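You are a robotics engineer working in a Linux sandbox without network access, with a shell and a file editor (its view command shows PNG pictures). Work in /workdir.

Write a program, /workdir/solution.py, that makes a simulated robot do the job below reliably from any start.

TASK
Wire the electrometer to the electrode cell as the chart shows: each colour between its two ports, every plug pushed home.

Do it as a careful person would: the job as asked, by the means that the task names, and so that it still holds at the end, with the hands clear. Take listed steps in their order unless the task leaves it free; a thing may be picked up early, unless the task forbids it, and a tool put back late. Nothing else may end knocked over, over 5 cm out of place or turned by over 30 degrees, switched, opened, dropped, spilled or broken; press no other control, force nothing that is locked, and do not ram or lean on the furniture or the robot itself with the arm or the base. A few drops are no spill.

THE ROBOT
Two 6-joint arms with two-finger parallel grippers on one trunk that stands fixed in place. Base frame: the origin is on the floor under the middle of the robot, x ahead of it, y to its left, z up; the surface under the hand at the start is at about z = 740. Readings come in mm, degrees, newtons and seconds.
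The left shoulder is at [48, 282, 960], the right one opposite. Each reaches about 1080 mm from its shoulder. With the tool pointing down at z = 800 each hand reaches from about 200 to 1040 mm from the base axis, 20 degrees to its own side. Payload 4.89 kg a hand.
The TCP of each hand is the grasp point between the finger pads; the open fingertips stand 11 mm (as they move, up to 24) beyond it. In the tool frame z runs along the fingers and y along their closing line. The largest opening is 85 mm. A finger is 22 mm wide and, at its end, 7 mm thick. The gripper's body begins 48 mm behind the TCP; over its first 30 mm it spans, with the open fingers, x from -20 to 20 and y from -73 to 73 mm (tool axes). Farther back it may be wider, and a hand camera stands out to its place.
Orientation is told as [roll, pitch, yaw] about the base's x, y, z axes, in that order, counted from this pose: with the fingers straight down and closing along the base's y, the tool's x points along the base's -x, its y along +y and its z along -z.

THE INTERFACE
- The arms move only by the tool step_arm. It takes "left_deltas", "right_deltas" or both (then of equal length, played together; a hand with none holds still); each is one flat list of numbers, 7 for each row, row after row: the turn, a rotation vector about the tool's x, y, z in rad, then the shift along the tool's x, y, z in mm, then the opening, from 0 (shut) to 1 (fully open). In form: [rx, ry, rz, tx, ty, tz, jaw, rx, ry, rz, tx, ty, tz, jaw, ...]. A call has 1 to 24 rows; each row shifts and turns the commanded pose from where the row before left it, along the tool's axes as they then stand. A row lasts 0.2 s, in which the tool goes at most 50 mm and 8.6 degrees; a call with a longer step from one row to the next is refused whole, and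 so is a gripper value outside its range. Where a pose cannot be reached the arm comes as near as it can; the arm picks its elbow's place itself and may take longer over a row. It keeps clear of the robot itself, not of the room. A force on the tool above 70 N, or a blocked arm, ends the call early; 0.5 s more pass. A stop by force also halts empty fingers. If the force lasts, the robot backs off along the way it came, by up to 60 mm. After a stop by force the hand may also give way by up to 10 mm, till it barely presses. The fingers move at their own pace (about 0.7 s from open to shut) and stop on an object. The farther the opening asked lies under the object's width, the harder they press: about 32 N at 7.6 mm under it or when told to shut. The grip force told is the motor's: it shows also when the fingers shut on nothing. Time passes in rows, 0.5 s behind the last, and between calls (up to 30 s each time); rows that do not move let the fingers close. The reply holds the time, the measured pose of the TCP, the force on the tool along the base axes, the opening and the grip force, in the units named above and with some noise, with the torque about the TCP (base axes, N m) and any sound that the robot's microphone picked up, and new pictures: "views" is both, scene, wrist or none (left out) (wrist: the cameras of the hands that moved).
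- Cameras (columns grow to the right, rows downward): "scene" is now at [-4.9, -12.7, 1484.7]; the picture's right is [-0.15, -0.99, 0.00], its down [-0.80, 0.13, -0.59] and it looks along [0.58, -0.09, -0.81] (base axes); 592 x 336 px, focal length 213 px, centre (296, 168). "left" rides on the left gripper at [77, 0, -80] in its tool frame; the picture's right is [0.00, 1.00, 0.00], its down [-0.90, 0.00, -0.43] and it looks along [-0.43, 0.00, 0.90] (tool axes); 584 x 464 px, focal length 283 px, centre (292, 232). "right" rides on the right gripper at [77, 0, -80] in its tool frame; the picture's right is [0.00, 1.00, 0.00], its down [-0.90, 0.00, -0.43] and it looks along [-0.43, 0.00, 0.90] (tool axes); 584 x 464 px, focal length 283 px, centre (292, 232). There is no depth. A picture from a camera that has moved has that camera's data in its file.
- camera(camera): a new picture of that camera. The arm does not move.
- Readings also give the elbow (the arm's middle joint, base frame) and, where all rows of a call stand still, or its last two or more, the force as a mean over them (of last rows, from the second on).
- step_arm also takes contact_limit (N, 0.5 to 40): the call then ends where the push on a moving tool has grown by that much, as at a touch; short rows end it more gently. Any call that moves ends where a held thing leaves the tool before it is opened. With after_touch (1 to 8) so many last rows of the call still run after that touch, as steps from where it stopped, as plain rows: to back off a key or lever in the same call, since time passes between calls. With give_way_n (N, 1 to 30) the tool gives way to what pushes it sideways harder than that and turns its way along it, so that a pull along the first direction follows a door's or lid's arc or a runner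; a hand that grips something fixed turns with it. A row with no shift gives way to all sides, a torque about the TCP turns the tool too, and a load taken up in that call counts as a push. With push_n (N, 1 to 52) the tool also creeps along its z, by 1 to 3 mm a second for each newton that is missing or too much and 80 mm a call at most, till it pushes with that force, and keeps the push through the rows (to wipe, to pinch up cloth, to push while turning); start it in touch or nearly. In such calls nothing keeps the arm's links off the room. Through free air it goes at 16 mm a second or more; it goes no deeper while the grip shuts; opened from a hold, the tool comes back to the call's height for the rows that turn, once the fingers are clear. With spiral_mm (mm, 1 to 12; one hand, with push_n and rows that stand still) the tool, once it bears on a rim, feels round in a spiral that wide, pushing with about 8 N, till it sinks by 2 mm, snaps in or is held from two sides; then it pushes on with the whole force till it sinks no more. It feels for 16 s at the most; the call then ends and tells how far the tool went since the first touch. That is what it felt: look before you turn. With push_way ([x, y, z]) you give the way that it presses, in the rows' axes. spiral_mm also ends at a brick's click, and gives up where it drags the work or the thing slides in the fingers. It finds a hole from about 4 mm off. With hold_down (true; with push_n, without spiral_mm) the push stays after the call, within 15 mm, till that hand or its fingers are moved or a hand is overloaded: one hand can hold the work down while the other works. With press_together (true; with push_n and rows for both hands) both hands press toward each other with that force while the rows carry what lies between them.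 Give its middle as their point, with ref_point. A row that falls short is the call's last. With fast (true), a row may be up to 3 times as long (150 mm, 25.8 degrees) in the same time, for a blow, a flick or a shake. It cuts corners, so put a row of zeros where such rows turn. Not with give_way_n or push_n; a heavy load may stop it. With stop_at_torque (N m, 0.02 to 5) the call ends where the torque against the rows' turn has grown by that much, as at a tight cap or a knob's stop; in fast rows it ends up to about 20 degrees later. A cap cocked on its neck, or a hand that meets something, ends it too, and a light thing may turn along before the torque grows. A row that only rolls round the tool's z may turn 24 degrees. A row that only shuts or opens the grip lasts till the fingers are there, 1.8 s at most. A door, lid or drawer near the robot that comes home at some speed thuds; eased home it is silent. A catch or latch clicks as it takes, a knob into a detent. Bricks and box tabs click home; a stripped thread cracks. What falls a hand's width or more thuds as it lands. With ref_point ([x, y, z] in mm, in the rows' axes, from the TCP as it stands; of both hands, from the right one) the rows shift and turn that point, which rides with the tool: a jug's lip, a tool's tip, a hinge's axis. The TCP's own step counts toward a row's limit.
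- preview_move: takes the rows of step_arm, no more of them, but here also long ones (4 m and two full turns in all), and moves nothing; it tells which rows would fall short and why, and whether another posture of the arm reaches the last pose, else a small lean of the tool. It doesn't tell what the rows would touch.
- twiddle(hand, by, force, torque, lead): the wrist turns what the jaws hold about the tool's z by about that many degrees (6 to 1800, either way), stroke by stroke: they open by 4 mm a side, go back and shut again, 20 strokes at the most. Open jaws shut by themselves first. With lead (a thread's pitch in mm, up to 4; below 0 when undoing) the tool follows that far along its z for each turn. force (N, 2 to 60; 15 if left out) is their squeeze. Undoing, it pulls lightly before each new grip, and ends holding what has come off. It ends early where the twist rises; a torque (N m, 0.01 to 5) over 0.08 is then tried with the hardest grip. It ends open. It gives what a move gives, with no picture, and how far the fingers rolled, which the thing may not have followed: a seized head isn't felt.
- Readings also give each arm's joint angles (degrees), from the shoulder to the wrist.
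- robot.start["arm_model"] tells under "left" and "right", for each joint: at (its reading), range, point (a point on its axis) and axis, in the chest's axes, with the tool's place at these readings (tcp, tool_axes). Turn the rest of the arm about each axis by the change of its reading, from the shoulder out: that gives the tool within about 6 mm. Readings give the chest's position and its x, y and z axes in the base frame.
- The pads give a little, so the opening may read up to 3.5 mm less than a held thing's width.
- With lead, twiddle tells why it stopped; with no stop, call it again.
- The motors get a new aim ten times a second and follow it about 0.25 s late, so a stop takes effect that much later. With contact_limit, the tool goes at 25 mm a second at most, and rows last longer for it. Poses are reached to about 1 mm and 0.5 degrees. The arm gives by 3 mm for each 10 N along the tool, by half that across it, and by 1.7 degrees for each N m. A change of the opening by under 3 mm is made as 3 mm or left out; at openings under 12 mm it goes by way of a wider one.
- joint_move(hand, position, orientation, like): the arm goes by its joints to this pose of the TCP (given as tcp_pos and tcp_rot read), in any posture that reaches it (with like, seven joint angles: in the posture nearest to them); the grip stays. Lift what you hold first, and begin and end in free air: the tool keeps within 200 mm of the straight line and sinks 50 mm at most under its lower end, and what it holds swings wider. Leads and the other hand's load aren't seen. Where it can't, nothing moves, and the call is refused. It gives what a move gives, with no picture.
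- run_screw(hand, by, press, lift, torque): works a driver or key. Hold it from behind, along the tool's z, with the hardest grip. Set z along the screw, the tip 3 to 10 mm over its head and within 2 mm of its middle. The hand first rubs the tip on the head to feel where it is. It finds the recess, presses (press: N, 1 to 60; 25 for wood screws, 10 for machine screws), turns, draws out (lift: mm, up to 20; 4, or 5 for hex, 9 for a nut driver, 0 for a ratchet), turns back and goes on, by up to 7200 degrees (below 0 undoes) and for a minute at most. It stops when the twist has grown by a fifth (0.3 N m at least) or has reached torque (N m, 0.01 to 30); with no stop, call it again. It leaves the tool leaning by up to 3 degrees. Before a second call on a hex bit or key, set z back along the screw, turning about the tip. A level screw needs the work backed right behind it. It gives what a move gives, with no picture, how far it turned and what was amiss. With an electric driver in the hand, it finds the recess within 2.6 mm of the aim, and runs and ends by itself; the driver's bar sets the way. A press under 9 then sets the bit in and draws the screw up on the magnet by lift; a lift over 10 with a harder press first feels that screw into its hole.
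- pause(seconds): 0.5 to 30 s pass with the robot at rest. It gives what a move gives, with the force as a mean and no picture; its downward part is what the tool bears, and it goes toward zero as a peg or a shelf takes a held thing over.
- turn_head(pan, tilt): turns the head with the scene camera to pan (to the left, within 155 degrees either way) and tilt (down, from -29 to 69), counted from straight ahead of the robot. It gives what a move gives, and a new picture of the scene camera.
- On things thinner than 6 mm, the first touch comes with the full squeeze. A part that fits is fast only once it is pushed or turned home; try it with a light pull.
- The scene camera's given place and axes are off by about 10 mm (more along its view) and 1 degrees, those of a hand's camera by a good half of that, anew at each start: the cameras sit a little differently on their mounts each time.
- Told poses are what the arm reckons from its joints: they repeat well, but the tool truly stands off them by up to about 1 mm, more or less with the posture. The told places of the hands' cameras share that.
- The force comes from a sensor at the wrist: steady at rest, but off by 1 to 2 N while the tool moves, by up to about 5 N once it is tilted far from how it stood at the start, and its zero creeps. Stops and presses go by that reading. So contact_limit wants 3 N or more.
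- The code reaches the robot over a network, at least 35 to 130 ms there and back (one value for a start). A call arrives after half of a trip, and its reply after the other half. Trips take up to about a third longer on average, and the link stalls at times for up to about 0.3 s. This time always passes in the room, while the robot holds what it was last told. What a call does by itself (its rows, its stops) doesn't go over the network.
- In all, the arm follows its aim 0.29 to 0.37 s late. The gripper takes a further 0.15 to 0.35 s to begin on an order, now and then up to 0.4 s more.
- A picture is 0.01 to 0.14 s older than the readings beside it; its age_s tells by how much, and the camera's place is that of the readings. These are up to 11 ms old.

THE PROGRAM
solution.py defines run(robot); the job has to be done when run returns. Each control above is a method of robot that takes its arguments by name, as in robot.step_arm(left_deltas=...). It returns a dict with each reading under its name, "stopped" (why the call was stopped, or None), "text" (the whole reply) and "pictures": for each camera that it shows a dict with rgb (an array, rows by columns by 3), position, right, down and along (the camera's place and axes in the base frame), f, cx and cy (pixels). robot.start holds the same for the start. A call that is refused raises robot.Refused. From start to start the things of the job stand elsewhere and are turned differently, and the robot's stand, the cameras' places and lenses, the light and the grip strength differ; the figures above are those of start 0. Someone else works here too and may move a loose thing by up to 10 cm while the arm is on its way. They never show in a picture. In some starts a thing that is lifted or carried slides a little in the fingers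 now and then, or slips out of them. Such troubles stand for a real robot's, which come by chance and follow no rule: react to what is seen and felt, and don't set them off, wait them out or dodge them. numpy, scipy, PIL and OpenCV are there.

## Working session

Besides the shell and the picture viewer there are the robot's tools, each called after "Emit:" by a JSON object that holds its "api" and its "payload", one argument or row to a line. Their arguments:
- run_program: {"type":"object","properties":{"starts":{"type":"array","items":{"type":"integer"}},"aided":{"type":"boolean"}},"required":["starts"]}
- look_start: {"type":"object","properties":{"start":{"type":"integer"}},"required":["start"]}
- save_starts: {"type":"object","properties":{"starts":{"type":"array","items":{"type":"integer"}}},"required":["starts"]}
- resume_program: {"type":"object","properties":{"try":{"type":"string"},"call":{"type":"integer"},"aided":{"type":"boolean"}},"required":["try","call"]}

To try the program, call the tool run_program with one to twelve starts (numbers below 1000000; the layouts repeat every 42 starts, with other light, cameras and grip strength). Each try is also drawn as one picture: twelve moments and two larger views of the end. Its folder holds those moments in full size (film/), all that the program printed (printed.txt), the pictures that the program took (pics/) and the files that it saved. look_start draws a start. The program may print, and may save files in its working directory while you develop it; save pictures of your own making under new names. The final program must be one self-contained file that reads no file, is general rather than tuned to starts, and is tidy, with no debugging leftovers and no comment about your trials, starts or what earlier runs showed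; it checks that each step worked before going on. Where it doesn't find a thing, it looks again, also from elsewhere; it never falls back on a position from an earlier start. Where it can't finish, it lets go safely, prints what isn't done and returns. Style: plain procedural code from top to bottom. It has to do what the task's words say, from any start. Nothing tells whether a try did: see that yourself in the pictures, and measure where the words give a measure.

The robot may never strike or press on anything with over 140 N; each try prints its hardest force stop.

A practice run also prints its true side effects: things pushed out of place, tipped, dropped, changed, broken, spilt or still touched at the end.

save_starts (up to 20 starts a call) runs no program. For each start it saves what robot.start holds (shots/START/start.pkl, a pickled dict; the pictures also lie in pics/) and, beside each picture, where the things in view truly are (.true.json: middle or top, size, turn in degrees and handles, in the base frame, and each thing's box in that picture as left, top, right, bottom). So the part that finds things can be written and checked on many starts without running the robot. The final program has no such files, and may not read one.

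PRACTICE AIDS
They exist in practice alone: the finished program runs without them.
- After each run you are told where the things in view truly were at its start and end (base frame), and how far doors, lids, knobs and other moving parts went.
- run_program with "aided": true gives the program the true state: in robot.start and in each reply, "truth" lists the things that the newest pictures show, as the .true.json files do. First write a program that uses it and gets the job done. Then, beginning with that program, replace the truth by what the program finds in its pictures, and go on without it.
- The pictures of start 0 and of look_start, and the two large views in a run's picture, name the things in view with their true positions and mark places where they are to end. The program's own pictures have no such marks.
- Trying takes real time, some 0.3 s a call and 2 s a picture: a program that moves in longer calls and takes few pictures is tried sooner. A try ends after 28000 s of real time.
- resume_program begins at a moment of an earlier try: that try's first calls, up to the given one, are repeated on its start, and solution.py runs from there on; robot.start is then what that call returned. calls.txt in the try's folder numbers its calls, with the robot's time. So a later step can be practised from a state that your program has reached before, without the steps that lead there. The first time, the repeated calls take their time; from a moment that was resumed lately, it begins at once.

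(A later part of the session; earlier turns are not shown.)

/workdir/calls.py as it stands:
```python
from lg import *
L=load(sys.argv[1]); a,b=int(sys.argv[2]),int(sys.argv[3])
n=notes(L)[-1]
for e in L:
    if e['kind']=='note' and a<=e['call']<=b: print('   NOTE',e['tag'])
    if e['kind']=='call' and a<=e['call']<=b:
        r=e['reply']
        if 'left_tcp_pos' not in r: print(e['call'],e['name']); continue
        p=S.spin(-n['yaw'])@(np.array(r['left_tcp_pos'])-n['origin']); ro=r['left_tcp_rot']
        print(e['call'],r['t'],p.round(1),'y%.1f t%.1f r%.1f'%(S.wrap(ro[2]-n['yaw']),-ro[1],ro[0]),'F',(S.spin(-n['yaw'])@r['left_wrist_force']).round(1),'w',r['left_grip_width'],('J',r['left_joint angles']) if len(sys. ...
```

```bash
cd /workdir && python3 calls.py 033_start128 207 214 | grep -v "NOTE gap"; grep -v " survey" runs/033_start128/notes.txt | grep -v "gap port=[0-689]" | awk '$1>=205' | grep -v "score=-\?0.[0-4]" | cut -c1-160 | head -90
```

```text
207 1290.0 [ -59.2 -173.7  250.2] y-0.1 t-9.8 r-0.1 F [ 1.  -0.3 -0.9] w 21.7  
   NOTE survey
208 1304.8 [-58.1 175.2 249.2] y-0.1 t-9.8 r-0.1 F [ 1.5 -1.1 -0.6] w 21.7  
   NOTE survey
   NOTE step
209 1316.2 [-58.4 121.2  65.3] y-102.5 t0.1 r0.1 F [ 0.6 -0.6 -0.1] w 11.8  
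   NOTE cord
210 1318.9 [-59.1 121.5  26.1] y-102.5 t0.1 r0.2 F [ 0.8 -0.5 -0.3] w 11.8  ['stopped in row 8 (left hand): the force on the tool passed i']
211 1320.6 [-58.8 121.5  27. ] y-102.5 t0.1 r0.2 F [ 0.9 -0.4 -0.5] w 3.0  
   NOTE lay
212 1329.1 [-120.   221.5   33. ] y-102.5 t-0.1 r-0.2 F [ 0.7 -1.   0. ] w 3.0  
213 1330.4 [-120.   221.5   33. ] y-102.5 t-0.1 r-0.2 F [ 0.6 -0.4 -0.4] w 12.5  
214 1340.7 [-58.2 175.4 250.5] y-0.0 t-9.8 r-0.1 F [ 1.  -0.8 -0.7] w 21.3  
   NOTE survey
205 t1278 push gap=0.84 force=[-23.7, -0.9, 5.0] heard=(heard: snap)
208 t1305 step action=pull_cord cost=45.97 what=(yellow [-69.4, 79.8, 6.5] grip(c7 t0 r0) 35)
209 t1316 cord pose=[-58.6, 121.4, 23.0, -102.4, 0.0, 0.0] length=15.00 opening=12.00
211 t1321 lay spot=[-130.0, 180.0, 6.5] turn=-102.43
216 t1373 step action=push_again cost=-20 what=(0)
220 t1384 push gap=0.24 force=[-12.5, 0.9, 2.3] heard=()
221 t1385 push gap=-0.56 force=[-21.6, -0.1, 3.1] heard=()
224 t1411 step action=move_plug cost=6.93 what=(yellow@[-89, 55]/-82 grip(c1 t8 r0) 4)
225 t1428 hover colour=yellow was=([-89.4, 54.7, 6.5] -82.44) now=([-89.6, 54.3, 6.5] -82.52) score=0.97
225 t1428 grip pose=[-90.8, 62.8, 25.1, -82.5, 8.0, 0.0] cost=0.86 cover=4.71
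230 t1440 inhand port=4 colour=yellow
231 t1442 press force=[-4.7, 1.1, 1.3] pose=[-36.7, 49.0, 56.8, -0.0, 8.0, 0.0]
232 t1443 press force=[-2.7, 1.1, 0.3] pose=[-33.2, 49.0, 56.8, -0.0, 8.0, 0.0]
233 t1444 push gap=1.16 force=[-12.9, 1.3, 0.9] heard=(heard: snap)
234 t1445 push gap=0.96 force=[-21.7, 1.1, 4.6] heard=(heard: snap)
237 t1472 step action=move_plug cost=4.20 what=(yellow@[-194, 165]/-134 grip(c1 t8 r0) 7)
239 t1494 hover colour=yellow was=([-193.6, 165.1, 6.5] -134.32) now=([-193.6, 164.9, 6.5] -134.40) score=0.99
239 t1494 grip pose=[-187.6, 171.1, 25.1, 218.6, 8.0, 0.0] cost=0.86 cover=4.71
245 t1518 inhand port=7 colour=yellow
246 t1520 press force=[-2.2, -0.5, -1.2] pose=[-36.4, -135.0, 56.6, -0.0, 8.0, 0.0]
247 t1521 press force=[-4.9, -1.5, -2.0] pose=[-32.9, -135.0, 56.6, -0.0, 8.0, 0.0]
248 t1522 push gap=3.06 force=[-22.8, -0.3, 4.9] heard=(heard: snap)
251 t1548 gap port=7 gap=0.41 aside=0.02 score=0.90 turn=-0.38
251 t1548 step action=move_plug cost=25.20 what=(blue@[-126, -193]/-162 grip(c1 t0 r0) 2)
253 t1570 hover colour=blue was=([-125.8, -193.2, 6.5] -162.20) now=([-126.4, -193.8, 6.5] -162.50) score=0.97
253 t1570 grip pose=[-120.7, -192.0, 23.8, -162.5, 0.0, 0.0] cost=1.00 cover=6.20
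259 t1594 inhand port=2 colour=blue
260 t1596 press force=[-6.4, -1.3, 0.9] pose=[-33.7, 135.0, 55.3, 0.0, 0.0, 0.0]
261 t1597 press force=[-3.5, -1.3, -0.2] pose=[-30.2, 135.0, 55.3, 0.0, 0.0, 0.0]
262 t1598 push gap=2.22 force=[-20.2, -1.2, 3.2] heard=(heard: snap)
265 t1624 gap port=7 gap=0.24 aside=0.28 score=0.91 turn=-0.34
265 t1624 step action=move_plug cost=33.40 what=(white@[-142, -83]/106 grip(c17 t0 r0) None)
266 t1635 hover colour=white was=([-142.4, -83.2, 6.5] 106.34) now=([-142.2, -83.8, 6.5] 105.90) score=0.77
266 t1635 grip pose=[-143.9, -78.1, 27.8, 105.9, 0.0, 0.0] cost=23.40 cover=2.20
268 t1640 lay spot=[-150.0, -180.0, 6.5] turn=90.00
269 t1646 caught force=[4.9, 6.5, -1.8] pose=[-146.0, -136.1, 83.2, 95.9, 0.5, -0.2]
276 t1694 gap port=7 gap=2.27 aside=-0.66 score=0.85 turn=1.85
277 t1696 gap port=7 gap=2.18 aside=-0.37 score=0.88 turn=1.07
277 t1696 step action=push_again cost=-50 what=(4)
281 t1712 push gap=3.96 force=[-24.3, 2.6, 6.4] heard=()
286 t1757 gap port=7 gap=1.61 aside=-0.47 score=0.86 turn=1.38
287 t1760 gap port=7 gap=1.22 aside=-0.10 score=0.89 turn=0.38
287 t1760 step action=push_again cost=10 what=(6)
291 t1770 push gap=2.41 force=[-21.7, 1.1, 5.0] heard=()
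296 t1811 gap port=7 gap=2.36 aside=-0.51 score=0.85 turn=2.16
297 t1814 gap port=7 gap=1.48 aside=-0.26 score=0.89 turn=0.72
297 t1814 step action=push_again cost=-50 what=(7)
301 t1824 push gap=1.34 force=[-18.2, 1.1, 5.7] heard=()
302 t1825 push gap=0.74 force=[-23.9, 1.9, 6.5] heard=()
307 t1865 gap port=7 gap=2.48 aside=-0.65 score=0.85 turn=1.42
308 t1868 gap port=7 gap=1.56 aside=-0.23 score=0.89 turn=0.54
308 t1868 step action=push_again cost=40 what=(6)
314 t1886 caught force=[9.0, -4.4, -6.1] pose=[-104.7, -89.6, 109.0, 0.4, 3.0, -0.4]
316 t1888 caught force=[13.5, -6.7, -9.6] pose=[-105.7, -91.3, 114.2, -10.5, 0.6, -0.7]
318 t1890 caught force=[15.0, -7.6, -11.7] pose=[-104.0, -90.2, 119.0, -9.0, -2.0, -1.0]
320 t1893 caught force=[17.2, -8.5, -14.9] pose=[-104.4, -89.3, 124.0, 11.7, -5.7, -1.7]
322 t1895 caught force=[0.6, 0.1, 0.2] pose=[-107.7, -88.8, 130.5, 10.4, -8.5, -1.2]
327 t1904 inhand port=6 colour=green
328 t1906 press force=[-6.2, 0.9, -1.0] pose=[-37.9, -92.0, 57.3, 0.0, 8.0, 0.0]
329 t1907 press force=[-14.0, 0.6, 3.0] pose=[-34.4, -92.0, 57.3, 0.0, 8.0, 0.0]
330 t1908 press force=[-14.6, 1.7, 5.4] pose=[-35.6, -92.0, 54.5, 0.0, 12.0, 0.0]
331 t1909 press force=[-14.6, 0.0, 9.4] pose=[-36.7, -92.0, 51.6, 0.0, 16.0, 0.0]
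332 t1910 press force=[-16.0, 0.3, 13.2] pose=[-37.5, -92.0, 48.6, 0.0, 20.0, 0.0]
333 t1911 press force=[-18.1, -0.7, 17.8] pose=[-38.2, -92.0, 45.7, 0.0, 24.0, 0.0]
334 t1912 press force=[-21.6, 0.4, 21.7] pose=[-38.6, -92.0, 42.6, 0.0, 28.0, 0.0]
335 t1914 press force=[-0.3, -0.2, -3.5] pose=[-32.9, -92.0, 60.0, 0.0, 4.0, 0.0]
336 t1915 push gap=1.76 force=[-18.7, 2.0, -0.8] heard=(heard: snap)
339 t1941 gap port=7 gap=1.43 aside=-0.14 score=0.97 turn=-0.04
339 t1941 step action=move_plug cost=47.40 what=(white@[-142, -91]/103 grip(c31 t0 r0) None)
340 t1958 hover colour=white was=([-142.4, -91.2, 6.5] 102.61) now=([-142.3, -91.5, 6.5] 102.04) score=0.79
340 t1958 grip pose=[-140.0, -102.2, 27.8, 102.0, 0.0, 0.0] cost=82.75 cover=2.20
343 t1987 gap port=7 gap=1.56 aside=-0.11 score=0.97 turn=0.04
343 t1987 step action=pull_cord cost=55.60 what=(white [-127.1, -83.7, 6.5] grip(c25 t0 r0) 35)
344 t2012 cord pose=[-39.1, -286.4, 23.0, 110.5, 0.0, 0.0] length=205.00 opening=12.00
346 t2016 lay spot=[-150.0, -165.0, 6.5] turn=110.53
350 t2054 gap port=7 gap=1.35 aside=-0.28 score=0.97 turn=0.22
350 t2054 step action=pull_cord cost=38.51 what=(white [-101.9, -152.1, 6.5] grip(c5 t0 r0) 35)
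351 t2076 cord pose=[-120.0, -212.6, 23.0, 117.4, 0.0, 0.0] length=45.00 opening=12.00
353 t2080 lay spot=[-160.0, -165.0, 6.5] turn=87.40
357 t2116 gap port=7 gap=1.61 aside=0.19 score=0.97 turn=0.08
357 t2116 step action=move_plug cost=23.38 what=(white@[-138, -169]/58 grip(c1 t8 r0) 3)
358 t2137 hover colour=white was=([-137.5, -169.0, 6.5] 57.74) now=([-136.8, -167.5, 6.5] 58.99) score=0.75
358 t2137 grip pose=[-141.2, -174.9, 25.1, 59.0, 8.0, 0.0] cost=0.86 cover=4.71
363 t2158 inhand port=3 colour=white
364 t2160 press force=[-1.3, -0.2, 0.6] pose=[-36.4, 92.0, 56.7, 0.0, 8.0, 0.0]
365 t2161 press force=[-5.3, -1.1, 0.7] pose=[-32.9, 92.0, 56.7, 0.0, 8.0, 0.0]
366 t2162 push gap=-0.95 force=[-9.3, -0.7, 1.2] heard=(heard: snap)
367 t2163 push gap=-1.35 force=[-17.1, 1.9, 2.6] heard=(heard: snap)
370 t2189 gap port=7 gap=1.45 aside=-0.05 score=0.96 turn=-0.06
```

```bash
cd /workdir && ls && ls v && wc -l src/* && cat final.py
```

```text
base.py
body1.py
body2.py
brief.sh
build.sh
calls.py
dev.py
e1.py
e2.py
e3.py
e4.py
e5.py
ed.py
ends.py
final.py
fs.py
lg.py
mkexp.py
mont.py
notes.txt
off.py
p1.py
p2.py
pics
pv.py
pv2.py
replay.py
rough.pkl
runs
seq.py
shots
show.py
solution.py
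src
start0
steps.py
t1.py
t10.py
t11.py
t12.py
t13.py
t14.py
t15.py
t16.py
t17.py
t18.py
t19.py
t2.py
t20.py
t21.py
t22.py
t23.py
t24.py
t25.py
t26.py
t27.py
t28.py
t29.py
t3.py
t30.py
t31.py
t32.py
t33.py
t34.py
t35.py
t36.py
t37.py
t4.py
t5.py
t6.py
t7.py
t8.py
t9.py
ty.py
v
a.png
b.png
final_1.py
final_2.py
gaps.pkl
seats.pkl
sol_011.py
src_011
src_016
src_017
src_022
src_024
src_final1
src_final2
t13.txt
   71 src/a_head.py
  311 src/b_geom.py
  136 src/c_find.py
   86 src/d_chart.py
  228 src/e_see.py
  235 src/f_plan.py
  347 src/g_act.py
   47 src/harness.py
   55 src/z_run.py
 1516 total
import glob,re,ast
t=''.join(open(f).read() for f in sorted(glob.glob('src/[a-g]_*.py'))+['src/z_run.py'])
t=''.join(l for l in t.splitlines(True) if not l.strip().startswith('note('))
t=re.sub(r'\n{4,}','\n\n\n',t).rstrip('\n')+'\n'
open('solution.py','w').write(t)
tree=ast.parse(t)
loads={n.id for n in ast.walk(tree) if isinstance(n,ast.Name) and isinstance(n.ctx,ast.Load)}
top=set()
for n in tree.body:
    if isinstance(n,(ast.FunctionDef,ast.ClassDef)): top.add(n.name)
    elif isinstance(n,ast.Assign): top|={x.id for tg in n.targets for x in ast.walk(tg) if isinstance(x,ast.Name)}
    elif isinstance(n,(ast.Import,ast.ImportFrom)): top|={(a.asname or a.name) for a in n.names}
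print('unused top:',top-loads-{'run'})
import builtins
for n in tree.body:
    if isinstance(n,ast.FunctionDef):
        st={x.id for x in ast.walk(n) if isinstance(x,ast.Name) and isinstance(x.ctx,ast.Store)}|{a.arg for x in ast.walk(n) if isinstance(x,ast.arguments) for a in x.args+([x.vararg] if x.vararg else [])+([x.kwarg] if x.kwarg else [])+x.kwonlyargs}|{x.name for x in ast.walk(n) if isinstance(x,(ast.FunctionDef,ast.ExceptHandler)) and x is not n}
        ld={x.id for x in ast.walk(n) if isinstance(x,ast.Name) and isinstance(x.ctx,ast.Load)}
        if st-ld-{'_'}: print(n.name,'unused',st-ld-{'_'})
        if ld-st-top-set(dir(builtins)): print(n.name,'UNDEFINED',ld-st-top-set(dir(builtins)))
        if st&top: print(n.name,'shadows',st&top)
at=[x for x in ast.walk(tree) if isinstance(x,ast.Attribute)]
kw={k.arg for x in ast.walk(tree) if isinstance(x,ast.Call) and getattr(x.func,'id','')=='SimpleNamespace' for k in x.keywords}
print('attrs never read:',({x.attr for x in at if isinstance(x.ctx,ast.Store)}|kw)-{x.attr for x in at if isinstance(x.ctx,ast.Load)})
print(len(t.splitlines()),'lines; longest',max(map(len,t.splitlines())),'; over 120:',sum(len(l)>120 for l in t.splitlines()))
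```

```bash
cd /workdir && cat src/g_act*
```

```text
# ---------------------------------------------------------------- handling the leads

def close_on(s, grip, squeeze=SQUEEZE):
    """Lower the open fingers onto a grip and close them; returns whether they got down."""
    above = drawn_back(grip.pose, HOVER)
    down = move(s, above, grip.pose, opening=grip.opening, pace=6, touching=True, contact_limit=10)
    if not down and s.pose[2] > grip.pose[2] + 4.5:
        return False
    move(s, grip.pose if down else drawn_back(s.pose, 0.5), opening=squeeze, rest=2, touching=True)
    return True


def holds_plug(s):
    """Whether the fingers hold a plug, and no cord beside it."""
    return 11.0 < grip_width(s) < 13.4


def holds_anything(s):
    return grip_width(s) > s.opening + 1.5


def let_go(s, opening=GRIP_OPENING):
    move(s, s.pose, opening=opening, rest=2, touching=True)


def record_grip(s, place, tilt, firm):
    """Keep in mind how the fingers hold the plug that lies at this place."""
    hand, axes = hand_place(s)
    s.held = SimpleNamespace(offset=axes.T @ (place - hand) * (1, 0, 1), tilt=tilt, firm=firm)


def take_plug(s, plug, grip, firm):
    """Look at the plug again from close by, grip it, firmly if asked and possible, and draw it from under any cord.

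    Returns whether it is held.
    """
    look_from(s, drawn_back(grip.pose, HOVER), GRIP_OPENING)
    bench_map = map_bench(s.view)
    seen = fit_plug(bench_map, plug.colour, plug.place, plug.yaw)
    note(s, "hover", colour=plug.colour, was=(plug.place, plug.yaw), now=(seen.place, seen.yaw), score=seen.score)
    better = None
    if seen.score > 0.55:
        plug.place, plug.yaw = seen.place, seen.yaw
        merge_maps(s, s.maps + [bench_map])
        grips = sorted(plug_grips(s, plug), key=lambda other: other.cost - 25 * (firm and other.firm))
        better = first_reachable(s, grips)
    first_try = all(np.linalg.norm(grip.pose[:3] - tried[:3]) > 20 for tried in s.tried)
    if not better or (first_try and better.cost > grip.cost + 40) or abs(better.pose[3] - grip.pose[3]) > 30:
        s.tried.append(grip.pose)
        return False
    note(s, "grip", pose=better.pose, cost=better.cost, cover=better.cover)
    s.tried.append(better.pose)
    if not (close_on(s, better) and holds_plug(s)):
        return False
    record_grip(s, plug.place, better.pose[4], better.firm)
    withdrawn = s.pose + np.r_[4 * Z - 42 * heading(plug.yaw), 0, 0, 0]
    beside_pin = along_plug(plug.place, plug.yaw, np.arange(23.0, PIN_END, 2), [-5, 5])
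    over_pin = sample(s.clutter, beside_pin).max(axis=0).min() > 0.45
    over_body = foreign_colour(s, plug.colour, along_plug(plug.place, plug.yaw, np.arange(0.0, 24, 2))) > 0.4
    if (over_pin or over_body) and clearance(withdrawn, GRIP_OPENING, obstacles_near(s, withdrawn[:3], plug)) > 0:
        move(s, s.pose + np.r_[4 * Z, 0, 0, 0], withdrawn, contact_limit=SNAG)
    return holds_plug(s)


def holding_pose(s, place, yaw):
    """The pose of the hand that brings the held plug to this place and yaw."""
    return np.r_[place - tool_axes(yaw, s.held.tilt, 0) @ s.held.offset, yaw, s.held.tilt, 0]


def haul(s, *poses, limit=SNAG):
    """Take a held lead through the poses; where a cord catches, stop and slacken it.  Returns whether it got there."""
    start = s.pose
    arrived = move(s, *poses, pace=32, contact_limit=limit)
    if not arrived and s.reply["stopped"] and holds_anything(s):
        note(s, "caught", force=hand_force(s), pose=s.pose)
        back = (start - s.pose)[:2]
        move(s, s.pose + np.r_[back * min(1.0, 30 / (np.linalg.norm(back) + 1)), 0, 0, 0, 0], contact_limit=limit)
    return arrived


def carry(s, place, yaw, limit=SNAG):
    """Lift the held plug over the others, and bring it to this place and yaw."""
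    goal = holding_pose(s, place, yaw)
    turned = within_reach(s, goal)
    goal = goal if turned is None else turned
    height = goal[2] + CARRY_HEIGHT - place[2]
    lifted = drawn_back(s.pose, max(height - s.pose[2], 0.0))
    clear = np.r_[min(lifted[0], -60), lifted[1], height, lifted[3], goal[4:]]
    clear[:2] = nearest_reachable(s, clear)[:2]
    return haul(s, lifted, clear, np.r_[goal[:2], height, goal[3:]], goal, limit=limit) and holds_plug(s)


def lay_down(s, colour, place, yaw):
    """Put the held plug down at a clear spot near this place."""
    spot, yaw = free_spot(s, colour, place, np.clip(yaw, -90, 90) * np.array([1, 0.6, 0.2]), 25)
    note(s, "lay", spot=spot, turn=yaw)
    if holds_anything(s):
        carry(s, spot + 8 * Z, yaw)
    if holds_anything(s):
        low = np.r_[min(s.pose[0], -70), s.pose[1], holding_pose(s, spot, yaw)[2] + 0.5, s.pose[3:]]
        move(s, np.r_[low[:2], s.pose[2:]], low, pace=6, contact_limit=5)
    let_go(s)


def trail_cord(s, *poses):
    """Take the held cord through the poses; if it catches, lower it where it is."""
    if not haul(s, *poses, limit=8):
        above = np.r_[min(s.pose[0], -70), s.pose[1:]]
        move(s, above, np.r_[above[:2], min(above[2], FINGERTIP + 50), above[3:]], pace=12, contact_limit=8)


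def pull_cord(s, colour, end, grip, rise):
    """Draw a plug that cannot be taken into the open by its cord: back along the cord, then up and to a clear spot.

    A cord that is taken together with others is only drawn back.
    """
    s.tried.append(grip.pose)
    look_from(s, drawn_back(grip.pose, HOVER), grip.opening)
    note(s, "cord", pose=grip.pose, length=grip.length, opening=grip.opening)
    if close_on(s, grip, 0.0) and holds_anything(s):
        low = drawn_back(s.pose, 6)
        drawn = low - np.r_[(45 if grip.alone else 80) * heading(grip.forward), 0, 0, 0]
        drawn[0] = min(drawn[0], max(low[0], -70))
        poses = [low, drawn if clearance(drawn, 4, obstacles_near(s, drawn[:3])) > 0 else low]
        if grip.alone:
            handle = grip.length - RELIEF_END
            spot, yaw = free_spot(s, colour, end, grip.forward + np.array([0, -30, 30, -60, 60]), 50, handle)
            note(s, "lay", spot=spot, turn=yaw)
            high = drawn_back(poses[-1], rise)
            high[0] = min(high[0], -70)
            goal = (spot - handle * heading(yaw)).clip((BENCH_EDGE + 10, -380, 0), (-80, 350, 10))
            goal = np.r_[goal[:2], low[2], low[3] + yaw - grip.forward, 0, 0]
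            poses += [high, np.r_[goal[:2], high[2], goal[3:]], goal]
        trail_cord(s, *poses)
    let_go(s, grip.opening)


def grip_overhang(s, edge):
    """Feel with the fingers for a cord that hangs below this place of the front edge; returns whether it is held."""
    for out in (18, 32, 46):
        above = np.array([BENCH_EDGE - out, edge[1], TRAVEL_HEIGHT, 0, 0, 0])
        below = np.r_[above[:2], FINGERTIP - 55, above[3:]]
        if move(s, above, opening=45, contact_limit=SNAG) and move(s, below, pace=8, contact_limit=6):
            move(s, below, opening=0.0, rest=2)
            note(s, "grope", pose=s.pose, width=grip_width(s))
            if holds_anything(s):
                return True
        let_go(s, 45)
        move(s, *rise_clear(s), rest=1, contact_limit=SNAG)
    return False


def fetch_up(s, colour, edge):
    """Haul up a plug that hangs over the front edge, as high as its cord allows, and trail it onto the bench."""
    s.tried.append(np.r_[edge, 0, 0, 0])
    if grip_overhang(s, edge):
        anchors = [seat(s, port) + RELIEF_END * X for port in filled_ports(s, colour)]
        anchor = anchors[0] if anchors else np.array([-60, edge[1], PORT_Z])
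        radius = np.linalg.norm(edge - anchor)
        side = np.sign(anchor[1] - edge[1] if abs(anchor[1] - edge[1]) > 60 else 0.1 - anchor[1])
        top = nearest_reachable(s, np.r_[anchor + (0.4 * min(radius, 250), 0, 0.9 * radius + FINGERTIP), 0, 0, 0])
        aside = np.array([-90, np.clip(anchor[1] + 0.9 * radius * side, -330, 330), 130, 0, 0, 0])
        haul(s, s.pose + np.r_[70 * Z, 0, 0, 0], top, limit=8)
        trail_cord(s, aside, aside - np.r_[85 * Z, 0, 0, 0])
        let_go(s)


def resistance(s, *poses):
    """Go through the poses with the held plug; returns the force with which the port or the panel pushes back."""
    move(s, *poses, pace=7, rest=1, touching=True)
    note(s, "press", force=hand_force(s) - s.rest_force, pose=s.pose)
    return (s.rest_force - hand_force(s))[0]


def rocked(pose, pivot, turn):
    """The pose tilted about a point."""
    return np.r_[pivot + tool_axes(0, turn, 0) @ TOOL_DOWN @ (pose[:3] - pivot), pose[3], pose[4] + turn, pose[5]]


def enter_port(s, port):
    """Feel for the port with the pin of the held plug, and rock the plug till the pin slides half way in.

    Returns whether it did.
    """
    start, slack = s.pose, 1.5 * min(s.setbacks[port], 3)
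    for aside, up in SEARCH:
        lined_up = start + (0, aside, up, 0, 0, 0)
        if resistance(s, np.r_[start[0], s.pose[1:]], lined_up, ahead(lined_up, STANDOFF + 6)) < 10:
            break
    else:
        return False
    half_way = ahead(lined_up, STANDOFF + PIN_LENGTH / 2 + 0.5)
    if resistance(s, half_way) < 9.5 + slack:
        return True
    nose_up, nose_down = np.arange(4, 31 - start[4], 4), -np.arange(4, 13 + start[4], 4)[:4]
    for turn in np.r_[nose_down, nose_up] if up < 0 else np.r_[nose_up, nose_down]:
        if resistance(s, rocked(half_way, s.ports[port] + 5 * X, turn)) < 5.5 + slack:
            return True
    return False


def push_home(s, port, distance):
    """Push the held plug, whose pin is in the port, about so far till it snaps in; returns whether it was resisted."""
    start = s.pose
    for beyond in (4, 7, 10):
        went = move(s, ahead(start, distance + beyond), pace=5, touching=True, contact_limit=30)
        force = (s.rest_force - hand_force(s))[0]
        note(s, "push", gap=start[0] + distance - hand_place(s)[0][0], force=hand_force(s) - s.rest_force, heard=list(s.heard))
        forced = beyond > 4 and force > 22  # as over a pinched cord
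        if any("snap" in sound for sound in s.heard) and not forced:
            s.allowed[port] = HOME_GAP
        if not went or force > (16 if s.heard else 21):
            break
    return force > 15


def release(s):
    """Stop pushing and open the fingers."""
    move(s, np.r_[hand_place(s)[0] - 0.5 * X, s.pose[3:]], opening=GRIP_OPENING, rest=3, touching=True)


def connect(s, port):
    """Bring the held plug to its port and push it in; returns whether it is in."""
    before = seat(s, port) - (PIN_LENGTH + STANDOFF) * X
    if not carry(s, before, 0, SNAG + 4 * min(s.setbacks[port], 3)):
        return False
    move(s, s.pose, rest=1, trim=0.9)
    note(s, "inhand", held=s.held.__dict__, port=port, colour=s.wiring[port])
    outside, s.rest_force, s.heard = s.pose, hand_force(s), []
    if not (enter_port(s, port) and holds_plug(s)):
        move(s, ahead(s.pose, -PIN_LENGTH), ahead(outside, -15), pace=10)
        return False
    s.gaps[port], s.allowed[port], s.pushes[port] = 0.0, -np.inf, 0
    push_home(s, port, PIN_LENGTH / 2 - 0.5)
    release(s)
    return True


def deliver(s, port):
    """Connect the held plug, or lay it down again if it will not go in."""
    if not connect(s, port):
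        s.setbacks[port] += 1
        lay_down(s, s.wiring[port], hand_place(s)[0] * (1, 1, 0) + PLUG_RADIUS * Z, wrap(s.pose[3]))


def move_plug(s, plug, grip, port):
    """Take a plug to its port; without a port or a firm grip, take it to a clear spot."""
    if not take_plug(s, plug, grip, firm=port is not None):
        if s.opening == SQUEEZE:
            let_go(s)
    elif port is None or not s.held.firm:
        lay_down(s, plug.colour, plug.place, plug.yaw)
    else:
        deliver(s, port)


def tips_at(place):
    """The pose with the fingertips at this place by a panel, leaning so that the hand stays off the box."""
    return np.r_[place - FINGERTIP * tool_axes(0, 8, 0)[:, 2], 0, 8, 0]


def grip_seated(s, port):
    """Close the fingers on the plug in this port, each time at another place; returns whether they got down to it."""
    behind = s.gaps[port] + (6, 11, 1)[s.pushes[port] % 3]
    s.pushes[port] += 1
    pose = drawn_back(tips_at(seat(s, port) - behind * X), -5)
    look_from(s, drawn_back(pose, HOVER), GRIP_OPENING)
    s.rest_force, s.heard = hand_force(s), []
    return close_on(s, SimpleNamespace(pose=pose, opening=GRIP_OPENING))


def rake(s, port):
    """Free a cord that is pinched under the pin of the plug in this port.

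    The open fingers feel for the panel, slide down it on either side of the plug, and draw the cord out.
    """
    above = tips_at(s.ports[port] + (-17, 0, 12))
    look_from(s, drawn_back(above, 30), GRIP_OPENING)
    if move(s, above, pace=6, contact_limit=10):
        move(s, ahead(above, 8), pace=2, touching=True, contact_limit=3)
        front = ahead(s.pose, -1)
        low = front - (0, 0, 34, 0, 0, 0)
        move(s, front, low, ahead(low, -25), pace=5, touching=True, contact_limit=10)
        note(s, "rake", front=front, end=s.pose)


def draw_out(s, port):
    """Draw the gripped plug out of its port, and lift it clear of the others."""
    record_grip(s, seat(s, port) - s.gaps.pop(port) * X, s.pose[4], True)
    s.allowed[port] = -np.inf
    move(s, ahead(s.pose, -PIN_LENGTH - STANDOFF), pace=6, touching=True, contact_limit=30)
    haul(s, holding_pose(s, np.array([-100, PORT_Y[port], 80]), 0))


def unhook(s):
    """Hold the plug high, nose down, and swing it to both sides, so that a cord that hangs on its pin falls off."""
    start = s.pose
    for yaw in (0, -110, 0, 110, 0):
        haul(s, nearest_reachable(s, [-110, 0.6 * start[1], 190, yaw, -35, 0]))
    haul(s, start)


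def push_again(s, port):
    """Take hold of a plug that stands out of its port or has not snapped in, and push it home.

    If that does not help, a cord is likely pinched: it is raked out, and failing that the plug is connected anew.
    A plug that has snapped in and goes no deeper is home, though cords across it may make it seem to stand out.
    """
    gap, pushes = s.gaps[port], s.pushes[port]
    doubt = 0.0 if s.plain[port] else 0.5 * min(pushes + 1, 3)
    nearly_home = np.isfinite(s.allowed[port]) and gap < HOME_GAP + doubt
    if pushes == 1 and not nearly_home:
        rake(s, port)
    down = grip_seated(s, port)
    gripped = down and holds_plug(s)
    if gripped and pushes >= 2 and not nearly_home:
        s.setbacks[port] += 1
        draw_out(s, port)
        unhook(s)
        deliver(s, port)
        return
    if down and not holds_anything(s):
        del s.gaps[port]
    elif (push_home(s, port, gap) if gripped else pushes >= 2) and nearly_home and not s.heard:
        s.allowed[port] = max(gap + CREEP, HOME_GAP)
    release(s)


def lift_lead(s, port):
    """Free a plug that is buried or lost: draw out its twin, lift the lead by it, and lay the lead over the others."""
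    s.tried.append(np.r_[seat(s, port), 0, 0, 0])
    if not (grip_seated(s, port) and holds_plug(s)):
        release(s)
        return
    draw_out(s, port)
    near = np.sign(PORT_Y[port])
    tops = [within_reach(s, [-100, 260 * side, height, 0, tilt, 0])
            for height, side, tilt in product((590, 520, 460, 300), (near, -near), (s.held.tilt, 30))]
    top = next((top for top in tops if top is not None), s.pose)
    pair = [other for other in s.wiring if s.wiring[other] == s.wiring[port]]
    goal = max(pair, key=lambda other: abs(PORT_Y[other] - top[1]))
    note(s, "lift", top=top, goal=goal)
    haul(s, top)
    haul(s, nearest_reachable(s, [-100, PORT_Y[goal], 150, 0, s.held.tilt, 0]))
    deliver(s, goal)
```

```bash
cd /workdir && cat src/a_head* src/b_geom*
```

```text
"""Wire the electrometer to the electrode cell as the chart shows.

One hand does the job.  It finds the two rows of ports, calibrates its camera on them, reads
the chart and the port labels, and then takes the plugs one by one from the bench to their ports.

Places are given in the bench frame, in mm: the origin is on the bench top, midway between the
two boxes and in the plane of their front panels; x points into the boxes, y to the left, z up.
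A pose of the hand is (x, y, z, yaw, tilt, roll); at tilt > 0 the fingers point forward.
"""
from itertools import combinations, permutations, product
from types import SimpleNamespace

import cv2
import numpy as np
from scipy.ndimage import map_coordinates
from scipy.optimize import least_squares
from scipy.spatial import ConvexHull
from scipy.spatial.transform import Rotation

# The equipment.
PITCH = 43.0
PORT_Y = np.array([side * 135.0 - k * PITCH for side in (1, -1) for k in range(-2, 3)])
PORT_Z = 38.0
PORT_RADIUS = 9.0
PLUG_RADIUS = 6.5
BODY_END = 16.0  # lengths along a plug count from the middle of its body
RELIEF_END = -28.0
PIN_END = 34.0
PIN_LENGTH = PIN_END - BODY_END
CORD_RADIUS = 2.0
CORD_LENGTH = 520.0
HOME_GAP = 2.0  # a plug that has snapped in and seems to stand out by no more than this is home
CREEP = 0.9  # a plug that comes out by more than this afterwards is pushed again
GAP_BIAS = 1.5  # how much deeper than it is a plug in a port seems from above
COLOURS = ("red", "green", "blue", "yellow", "white")
HUES = {"red": (2, 0.98), "green": (132, 0.52), "blue": (-138, 0.74), "yellow": (48, 0.88)}  # hue and strength
LABEL_RISE = 22.0
CHART_PLACE = np.array([207.0, 0.0, 232.0])  # where to look for the chart, which stands behind the boxes
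CHART_DOWN = np.array([-0.196, 0.0, -0.981])
CHART_ROW = 43.3
CHART_LINE = 159.0
WORD_OFFSET = 67.0  # from the end of a line on the chart to the middle of its word
BOX_END = 243.0
BENCH_EDGE = -240.0
MAP_CORNER = np.array([-270.0, -420.0])
MAP_SIZE = (890, 330)

# The robot.
BENCH_HEIGHT = 740.0
FULL_OPENING = 85.0
GRIP_OPENING = 21.0
SQUEEZE = 5.0  # the opening asked for a plug: a full grip on it, and none on a cord should it slip out
SNAG = 12.0  # the pull, in N, at which a cord counts as caught
TRAVEL_HEIGHT = 95.0
OVER_BOXES = 135.0
CARRY_HEIGHT = 62.0
HOVER = 42.0
PARKED_Y = 680.0  # so far aside the idle hand is out of the other arm's way
STANDOFF = 8.0  # from the tip of a carried plug to its port
ROUNDS = 80
SEARCH = [(0, 0), (0, 4.5), (0, -4.5), (0, 9), (0, -9), (4, 0), (-4, 0)]  # where to feel for a port, aside and up
FINGERTIP = 23.5  # how far the nearly shut fingers stand beyond the TCP
TOOL_DOWN = np.diag([-1.0, 1.0, -1.0])
JOINTS = [0, 1, 3, 4, 5, 6]
X, Y, Z = np.eye(3)


class Stuck(Exception):
    """The job cannot be carried on."""


# ---------------------------------------------------------------- geometry and motion

def heading(yaw):
    return np.array([np.cos(np.radians(yaw)), np.sin(np.radians(yaw)), 0.0])


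def wrap(angle):
    return (angle + 180.0) % 360.0 - 180.0


def spin(yaw):
    return Rotation.from_euler("z", yaw, degrees=True).as_matrix()


def tool_axes(yaw, tilt, roll):
    return Rotation.from_euler("xyz", [roll, -tilt, yaw], degrees=True).as_matrix() @ TOOL_DOWN


def to_base(s, pose):
    return s.origin + spin(s.yaw) @ np.array(pose[:3], float), spin(s.yaw) @ tool_axes(*pose[3:])


def told_pose(reply, hand):
    roll, pitch, yaw = reply[hand + "_tcp_rot"]
    return np.array(reply[hand + "_tcp_pos"], float), tool_axes(yaw, -pitch, roll)


def hand_place(s):
    """The measured place and axes of the tool in the bench frame."""
    place, axes = told_pose(s.reply, s.hand)
    return spin(-s.yaw) @ (place - s.origin), spin(-s.yaw) @ axes


def hand_pose(s):
    place, axes = hand_place(s)
    roll, pitch, yaw = Rotation.from_matrix(axes @ TOOL_DOWN).as_euler("xyz", degrees=True)
    return np.r_[place, s.pose[3] + wrap(yaw - s.pose[3]), -pitch, roll]


def hand_force(s):
    return spin(-s.yaw) @ np.array(s.reply[s.hand + "_wrist_force"], float)


def grip_width(s):
    return s.reply[s.hand + "_grip_width"]


def take_hand(s, hand):
    """Make this hand the one that the moves are for."""
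    s.hand = hand
    s.aim = told_pose(s.reply, hand)
    s.opening = min(grip_width(s), FULL_OPENING)
    s.pose = np.zeros(6)
    s.pose = hand_pose(s)


def set_frame(s, shift, turn):
    """Move the bench frame by a shift and a turn given in its present axes."""
    s.origin = s.origin + spin(s.yaw) @ shift
    s.yaw += turn
    s.pose = np.r_[spin(-turn) @ (s.pose[:3] - shift), s.pose[3] - turn, s.pose[4:]]


def move(s, *poses, opening=None, pace=45.0, rest=0, look=False, touching=False, trim=0.4, **options):
    """Go through the poses at pace mm a row, then stand still for rest rows.

    Returns whether the hand went all the way.  With look, s.view is a new picture.  Unless the hand
    is touching, the share trim of the arm's drift is made up for in the next move.
    """
    if opening is not None:
        s.opening = opening
    path = []
    for pose in poses:
        way = np.array(pose, float) - s.pose
        count = int(max(1, np.ceil(np.linalg.norm(way[:3]) / pace), np.ceil(np.linalg.norm(way[3:]) / 7.5)))
        path += [s.pose + way * (k + 1) / count for k in range(count)]
        s.pose = path[-1]
    path += [s.pose] * rest
    for first in range(0, len(path), 24):
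        rows = []
        for pose in path[first:first + 24]:
            place, axes = to_base(s, pose)
            rows += [*Rotation.from_matrix(s.aim[1].T @ axes).as_rotvec(), *(s.aim[1].T @ (place - s.aim[0])),
                     s.opening / FULL_OPENING]
            s.aim = place, axes
        if look and first + 24 >= len(path):
            options["views"] = "wrist"
        s.reply = s.robot.step_arm(**{s.hand + "_deltas": [float(v) for v in rows]}, **options)
        s.heard += [line for line in s.reply["text"].splitlines() if line.startswith("heard")]
        if any("rip" in sound.replace(",", " ").split() for sound in s.heard[-1:]):
            s.heard = []
            raise Stuck("a cord has torn")
        cut_short = s.reply["stopped"] or "out of reach" in s.reply["text"]
        if cut_short:
            break
    place, axes = told_pose(s.reply, s.hand)
    miss = place - s.aim[0]
    twist = Rotation.from_matrix(s.aim[1].T @ axes).as_rotvec()
    arrived = not cut_short and (touching or (np.linalg.norm(miss) < 4 and np.linalg.norm(twist) < 0.03))
    if not arrived:
        s.aim = place, axes
        s.pose = hand_pose(s)
    elif not touching:
        miss, twist = np.clip(miss, -2, 2), np.clip(twist, -0.01, 0.01)
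        s.aim = s.aim[0] + trim * miss, s.aim[1] @ Rotation.from_rotvec(trim * twist).as_matrix()
    if look:
        pictures = s.reply.get("pictures") or {}
        if s.hand not in pictures:
            pictures = s.robot.camera(camera=s.hand)["pictures"]
        s.picture = pictures[s.hand]
        s.view = make_view(s, s.picture, s.mount)
        s.view.hidden = finger_mask(s, s.view)
    return arrived


def solve_arm(s, pose, angles):
    """Joint angles that give the pose, beginning from these, and how far they miss it."""
    model = s.robot.start["arm_model"][s.hand]
    place, axes = to_base(s, pose)
    place = place - s.robot.start["chest position"]
    angles = np.array(angles, float)
    for _ in range(40):
        turned, moved, hinges, pivots = np.eye(3), np.zeros(3), [], []
        for joint, change in zip(JOINTS, np.radians(angles - model["at"])[JOINTS]):
            axis, point = np.array(model["axis"][joint]), np.array(model["point"][joint])
            hinges.append(turned @ axis)
            pivots.append(turned @ point + moved)
            step = cv2.Rodrigues(axis * change)[0]
            moved = moved + turned @ (point - step @ point)
            turned = turned @ step
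        tcp = turned @ model["tcp"] + moved
        twist = Rotation.from_matrix(axes @ np.array(model["tool_axes"]) @ turned.T).as_rotvec()
        error = np.r_[place - tcp, 200 * twist]
        if np.linalg.norm(error) < 0.5:
            break
        jacobian = np.r_[np.cross(hinges, tcp - np.array(pivots)).T, 200 * np.array(hinges).T]
        change = np.linalg.solve(jacobian.T @ jacobian + 100 * np.eye(6), jacobian.T @ error)
        angles[JOINTS] += np.degrees(change * min(1.0, 0.4 / np.abs(change).max()))
    return angles, np.linalg.norm(error)


def within_reach(s, pose):
    """The pose with its yaw counted the way that the wrist can turn, or None if out of reach."""
    model = s.robot.start["arm_model"][s.hand]
    angles, _ = solve_arm(s, [*pose[:3], 0.0, 0.0, 0.0], model["at"])
    sense = np.sign(model["axis"][6][2])
    wrist = wrap(angles[6] + sense * pose[3])
    pose = np.r_[pose[:3], sense * (wrist - angles[6]), pose[4:]]
    angles[6] = wrist
    angles, miss = solve_arm(s, pose, angles)
    low, high = np.array(model["range"])[JOINTS].T
    inside = np.all((angles[JOINTS] > low + 2) & (angles[JOINTS] < high - 2))
    return pose if miss < 1 and inside and 12 < angles[3] < 158 and angles[1] > -42 else None


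def nearest_reachable(s, pose):
    """The pose, made more upright and brought toward the middle of the bench if the arm needs that."""
    for share, pull in product((1.0, 0.6, 0.0), (0.0, 0.15, 0.3, 0.5)):
        trial = np.array(pose, float)
        trial[4:] *= share
        trial[:2] += pull * (np.array([-60.0, 0.0]) - trial[:2])
        trial = within_reach(s, trial)
        if trial is not None:
            return trial
    return np.array(pose, float)


def drawn_back(pose, distance):
    """The pose moved back along the fingers."""
    return np.r_[pose[:3] - distance * tool_axes(*pose[3:])[:, 2], pose[3:]]


def ahead(pose, distance):
    """The pose moved toward the panels."""
    return np.r_[pose[0] + distance, pose[1:]]


def rise_clear(s):
    """The poses that take the hand up and out of the leads."""
    return [drawn_back(s.pose, TRAVEL_HEIGHT - s.pose[2])] if s.pose[2] < TRAVEL_HEIGHT - 5 else []


def shed_cord(s, twist):
    """Slacken a cord that hangs on the open hand, and twist the hand so that it springs off."""
    pull = hand_force(s)
    slack = s.pose[:3] + 70 * pull / max(np.linalg.norm(pull), 1.0)
    slack = np.r_[min(slack[0], -70), slack[1], max(slack[2], 65), s.pose[3], 0, 0]
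    note(s, "shed", pull=pull, slack=slack)
    move(s, np.r_[slack[:2], max(s.pose[2], slack[2]), slack[3:]], slack, contact_limit=SNAG)
    for turn in (twist, -twist):
        move(s, nearest_reachable(s, slack + (0, 0, 0, turn, 0, 0)), contact_limit=SNAG)


def look_from(s, pose, opening=None):
    """A picture from this pose or one near it; the hand first rises clear of the leads, and comes down from above.

    A hand that has been among the leads goes slowly, and feels for cords that hang on it.
    """
    guard, detour = {"contact_limit": SNAG} if s.tried else {}, []
    way_in = [drawn_back(pose, OVER_BOXES - pose[2]), pose] if pose[2] < TRAVEL_HEIGHT else [pose]
    way_in = [nearest_reachable(s, station) for station in way_in]
    for twist in (40, -70, 100, -40, 70, -100):
        if move(s, *rise_clear(s), *detour, *way_in, opening=opening, rest=1, look=True, **guard):
            break
        if "force" in (s.reply["stopped"] or ""):
            shed_cord(s, twist)
        elif not s.reply["stopped"]:
            if detour:
                break
            detour = [[-70, -60, 190, 0, 0, 0]]
    else:
        raise Stuck("a cord hangs on the hand")
    return s.view


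# ---------------------------------------------------------------- pictures

def make_view(s, picture, mount=np.zeros(6)):
    """A picture with its camera in the bench frame; mount corrects the camera's place and turn."""
    axes = spin(-s.yaw) @ np.column_stack([picture["right"], picture["down"], picture["along"]])
    return SimpleNamespace(rgb=np.asarray(picture["rgb"], np.float32), f=picture["f"],
                           centre=np.array([picture["cx"], picture["cy"]]) - 0.5,
                           eye=spin(-s.yaw) @ (picture["position"] - s.origin) + axes @ mount[:3],
                           axes=axes @ cv2.Rodrigues(mount[3:])[0])


def project(view, points):
    local = (points - view.eye) @ view.axes
    return view.centre + view.f * local[..., :2] / np.maximum(local[..., 2:], 1e-3)


def hand_size(back, opening):
    """Half the depth and half the width of the hand, so far back from its fingertips."""
    return (np.interp(back, [0, 38, 42, 68, 72, 105, 110], [11, 11, 15, 15, 20, 20, 45]),
            opening / 2 + np.interp(back, [0, 7, 30, 45, 55, 68, 90], [7, 14, 16, 33, 37, 44, 55]))


def finger_mask(s, view):
    """The pixels of a fresh picture that the hand hides."""
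    place, axes = hand_place(s)
    mask = np.zeros(view.rgb.shape[:2], np.uint8)
    for side, backs in product((1, -1), ((-0.5, 7, 30), (30, 45, 55), (55, 68, 90))):
        corners = []
        for back in backs:
            depth, width = hand_size(back, grip_width(s))
            inner = grip_width(s) / 2 - 0.5 if back < 60 else 0.0
            corners += [(x, side * y, FINGERTIP - back) for x in (-depth - 1, depth + 1) for y in (inner, width + 1.5)]
        cv2.fillConvexPoly(mask, cv2.convexHull(np.int32(project(view, place + np.array(corners) @ axes.T))), 1)
    return mask > 0


def plane_map(view, corner, across, down):
    """The homography from the pixels of a plane, spanned by two steps from a corner, to the picture."""
    lens = np.array([[view.f, 0, view.centre[0]], [0, view.f, view.centre[1]], [0, 0, 1]])
    return lens @ view.axes.T @ np.column_stack([across, down, corner - view.eye])


def flatten(view, image, corner, across, down, size, outside=0):
    """The image as it falls on a plane, size = (columns, rows) steps large."""
    return cv2.warpPerspective(image, plane_map(view, np.asarray(corner, float), across, down), size,
                               flags=cv2.INTER_LINEAR | cv2.WARP_INVERSE_MAP, borderValue=(outside,) * 4)


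def blur(image, sigma):
    return cv2.GaussianBlur(image, (0, 0), sigma)


def shifted(image, columns, rows):
    """The image's values so many columns and rows away from each pixel."""
    return cv2.warpAffine(image, np.array([[1.0, 0, columns], [0, 1.0, rows]]), image.shape[::-1],
                          flags=cv2.INTER_NEAREST | cv2.WARP_INVERSE_MAP)


def peaks(score, spacing, least):
    """Rows and columns of the local maxima, the highest first."""
    rows, columns = np.nonzero((score == cv2.dilate(score, np.ones((spacing, spacing)))) & (score > least))
    order = np.argsort(-score[rows, columns])
    return list(zip(rows[order], columns[order]))


def find_discs(view, corner, across, down, size, radius):
    """The middles of the dark discs of this radius (in steps) on a plane."""
    grey = flatten(view, view.rgb.mean(axis=2), corner, across, down, size)
    level = np.log(blur(grey, 1.0) + 8)
    slope_v, slope_u = np.gradient(level)
    strength = np.hypot(slope_u, slope_v) + 0.025
    v, u = np.mgrid[-int(radius) - 5:int(radius) + 6, -int(radius) - 5:int(radius) + 6]
    ring = np.exp(-(np.hypot(u, v) - radius) ** 2 / 4.5)
    ring /= ring.sum() * np.maximum(np.hypot(u, v), 1)
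    score = cv2.filter2D(slope_u / strength, -1, ring * u) + cv2.filter2D(slope_v / strength, -1, ring * v)
    angles = np.linspace(0, 2 * np.pi, 64, endpoint=False)[:, None]
    terms = np.hstack([np.cos(angles), np.sin(angles), angles ** 0, np.cos(2 * angles), np.sin(2 * angles)])
    found = []
    for row, column in peaks(score, int(2 * radius) | 1, 0.25)[:24]:
        middle, rim = np.array([column, row], float), radius
        for _ in range(3):
            radii = rim + np.linspace(-4, 4, 33)
            spokes = [middle[1] + np.sin(angles) * radii, middle[0] + np.cos(angles) * radii]
            rays = map_coordinates(level, spokes, order=1)
            rise = np.clip(np.gradient(rays, axis=1), 0, None) ** 3 + 1e-12
            edge = (rise * radii).sum(axis=1) / rise.sum(axis=1)
            weight = np.ones(len(edge))
            for _ in range(4):
                fit = np.linalg.lstsq(terms * weight[:, None], edge * weight, rcond=None)[0]
                weight = 1 / np.sqrt(1 + ((terms @ fit - edge) / 0.4) ** 2)
            middle, rim = middle + fit[:2], fit[2]
        if np.percentile(np.abs(terms @ fit - edge), 85) < 1.0 and abs(rim / radius - 1) < 0.2:
            found.append(corner + middle[0] * across + middle[1] * down)
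    return np.array(found).reshape(-1, 3)
```

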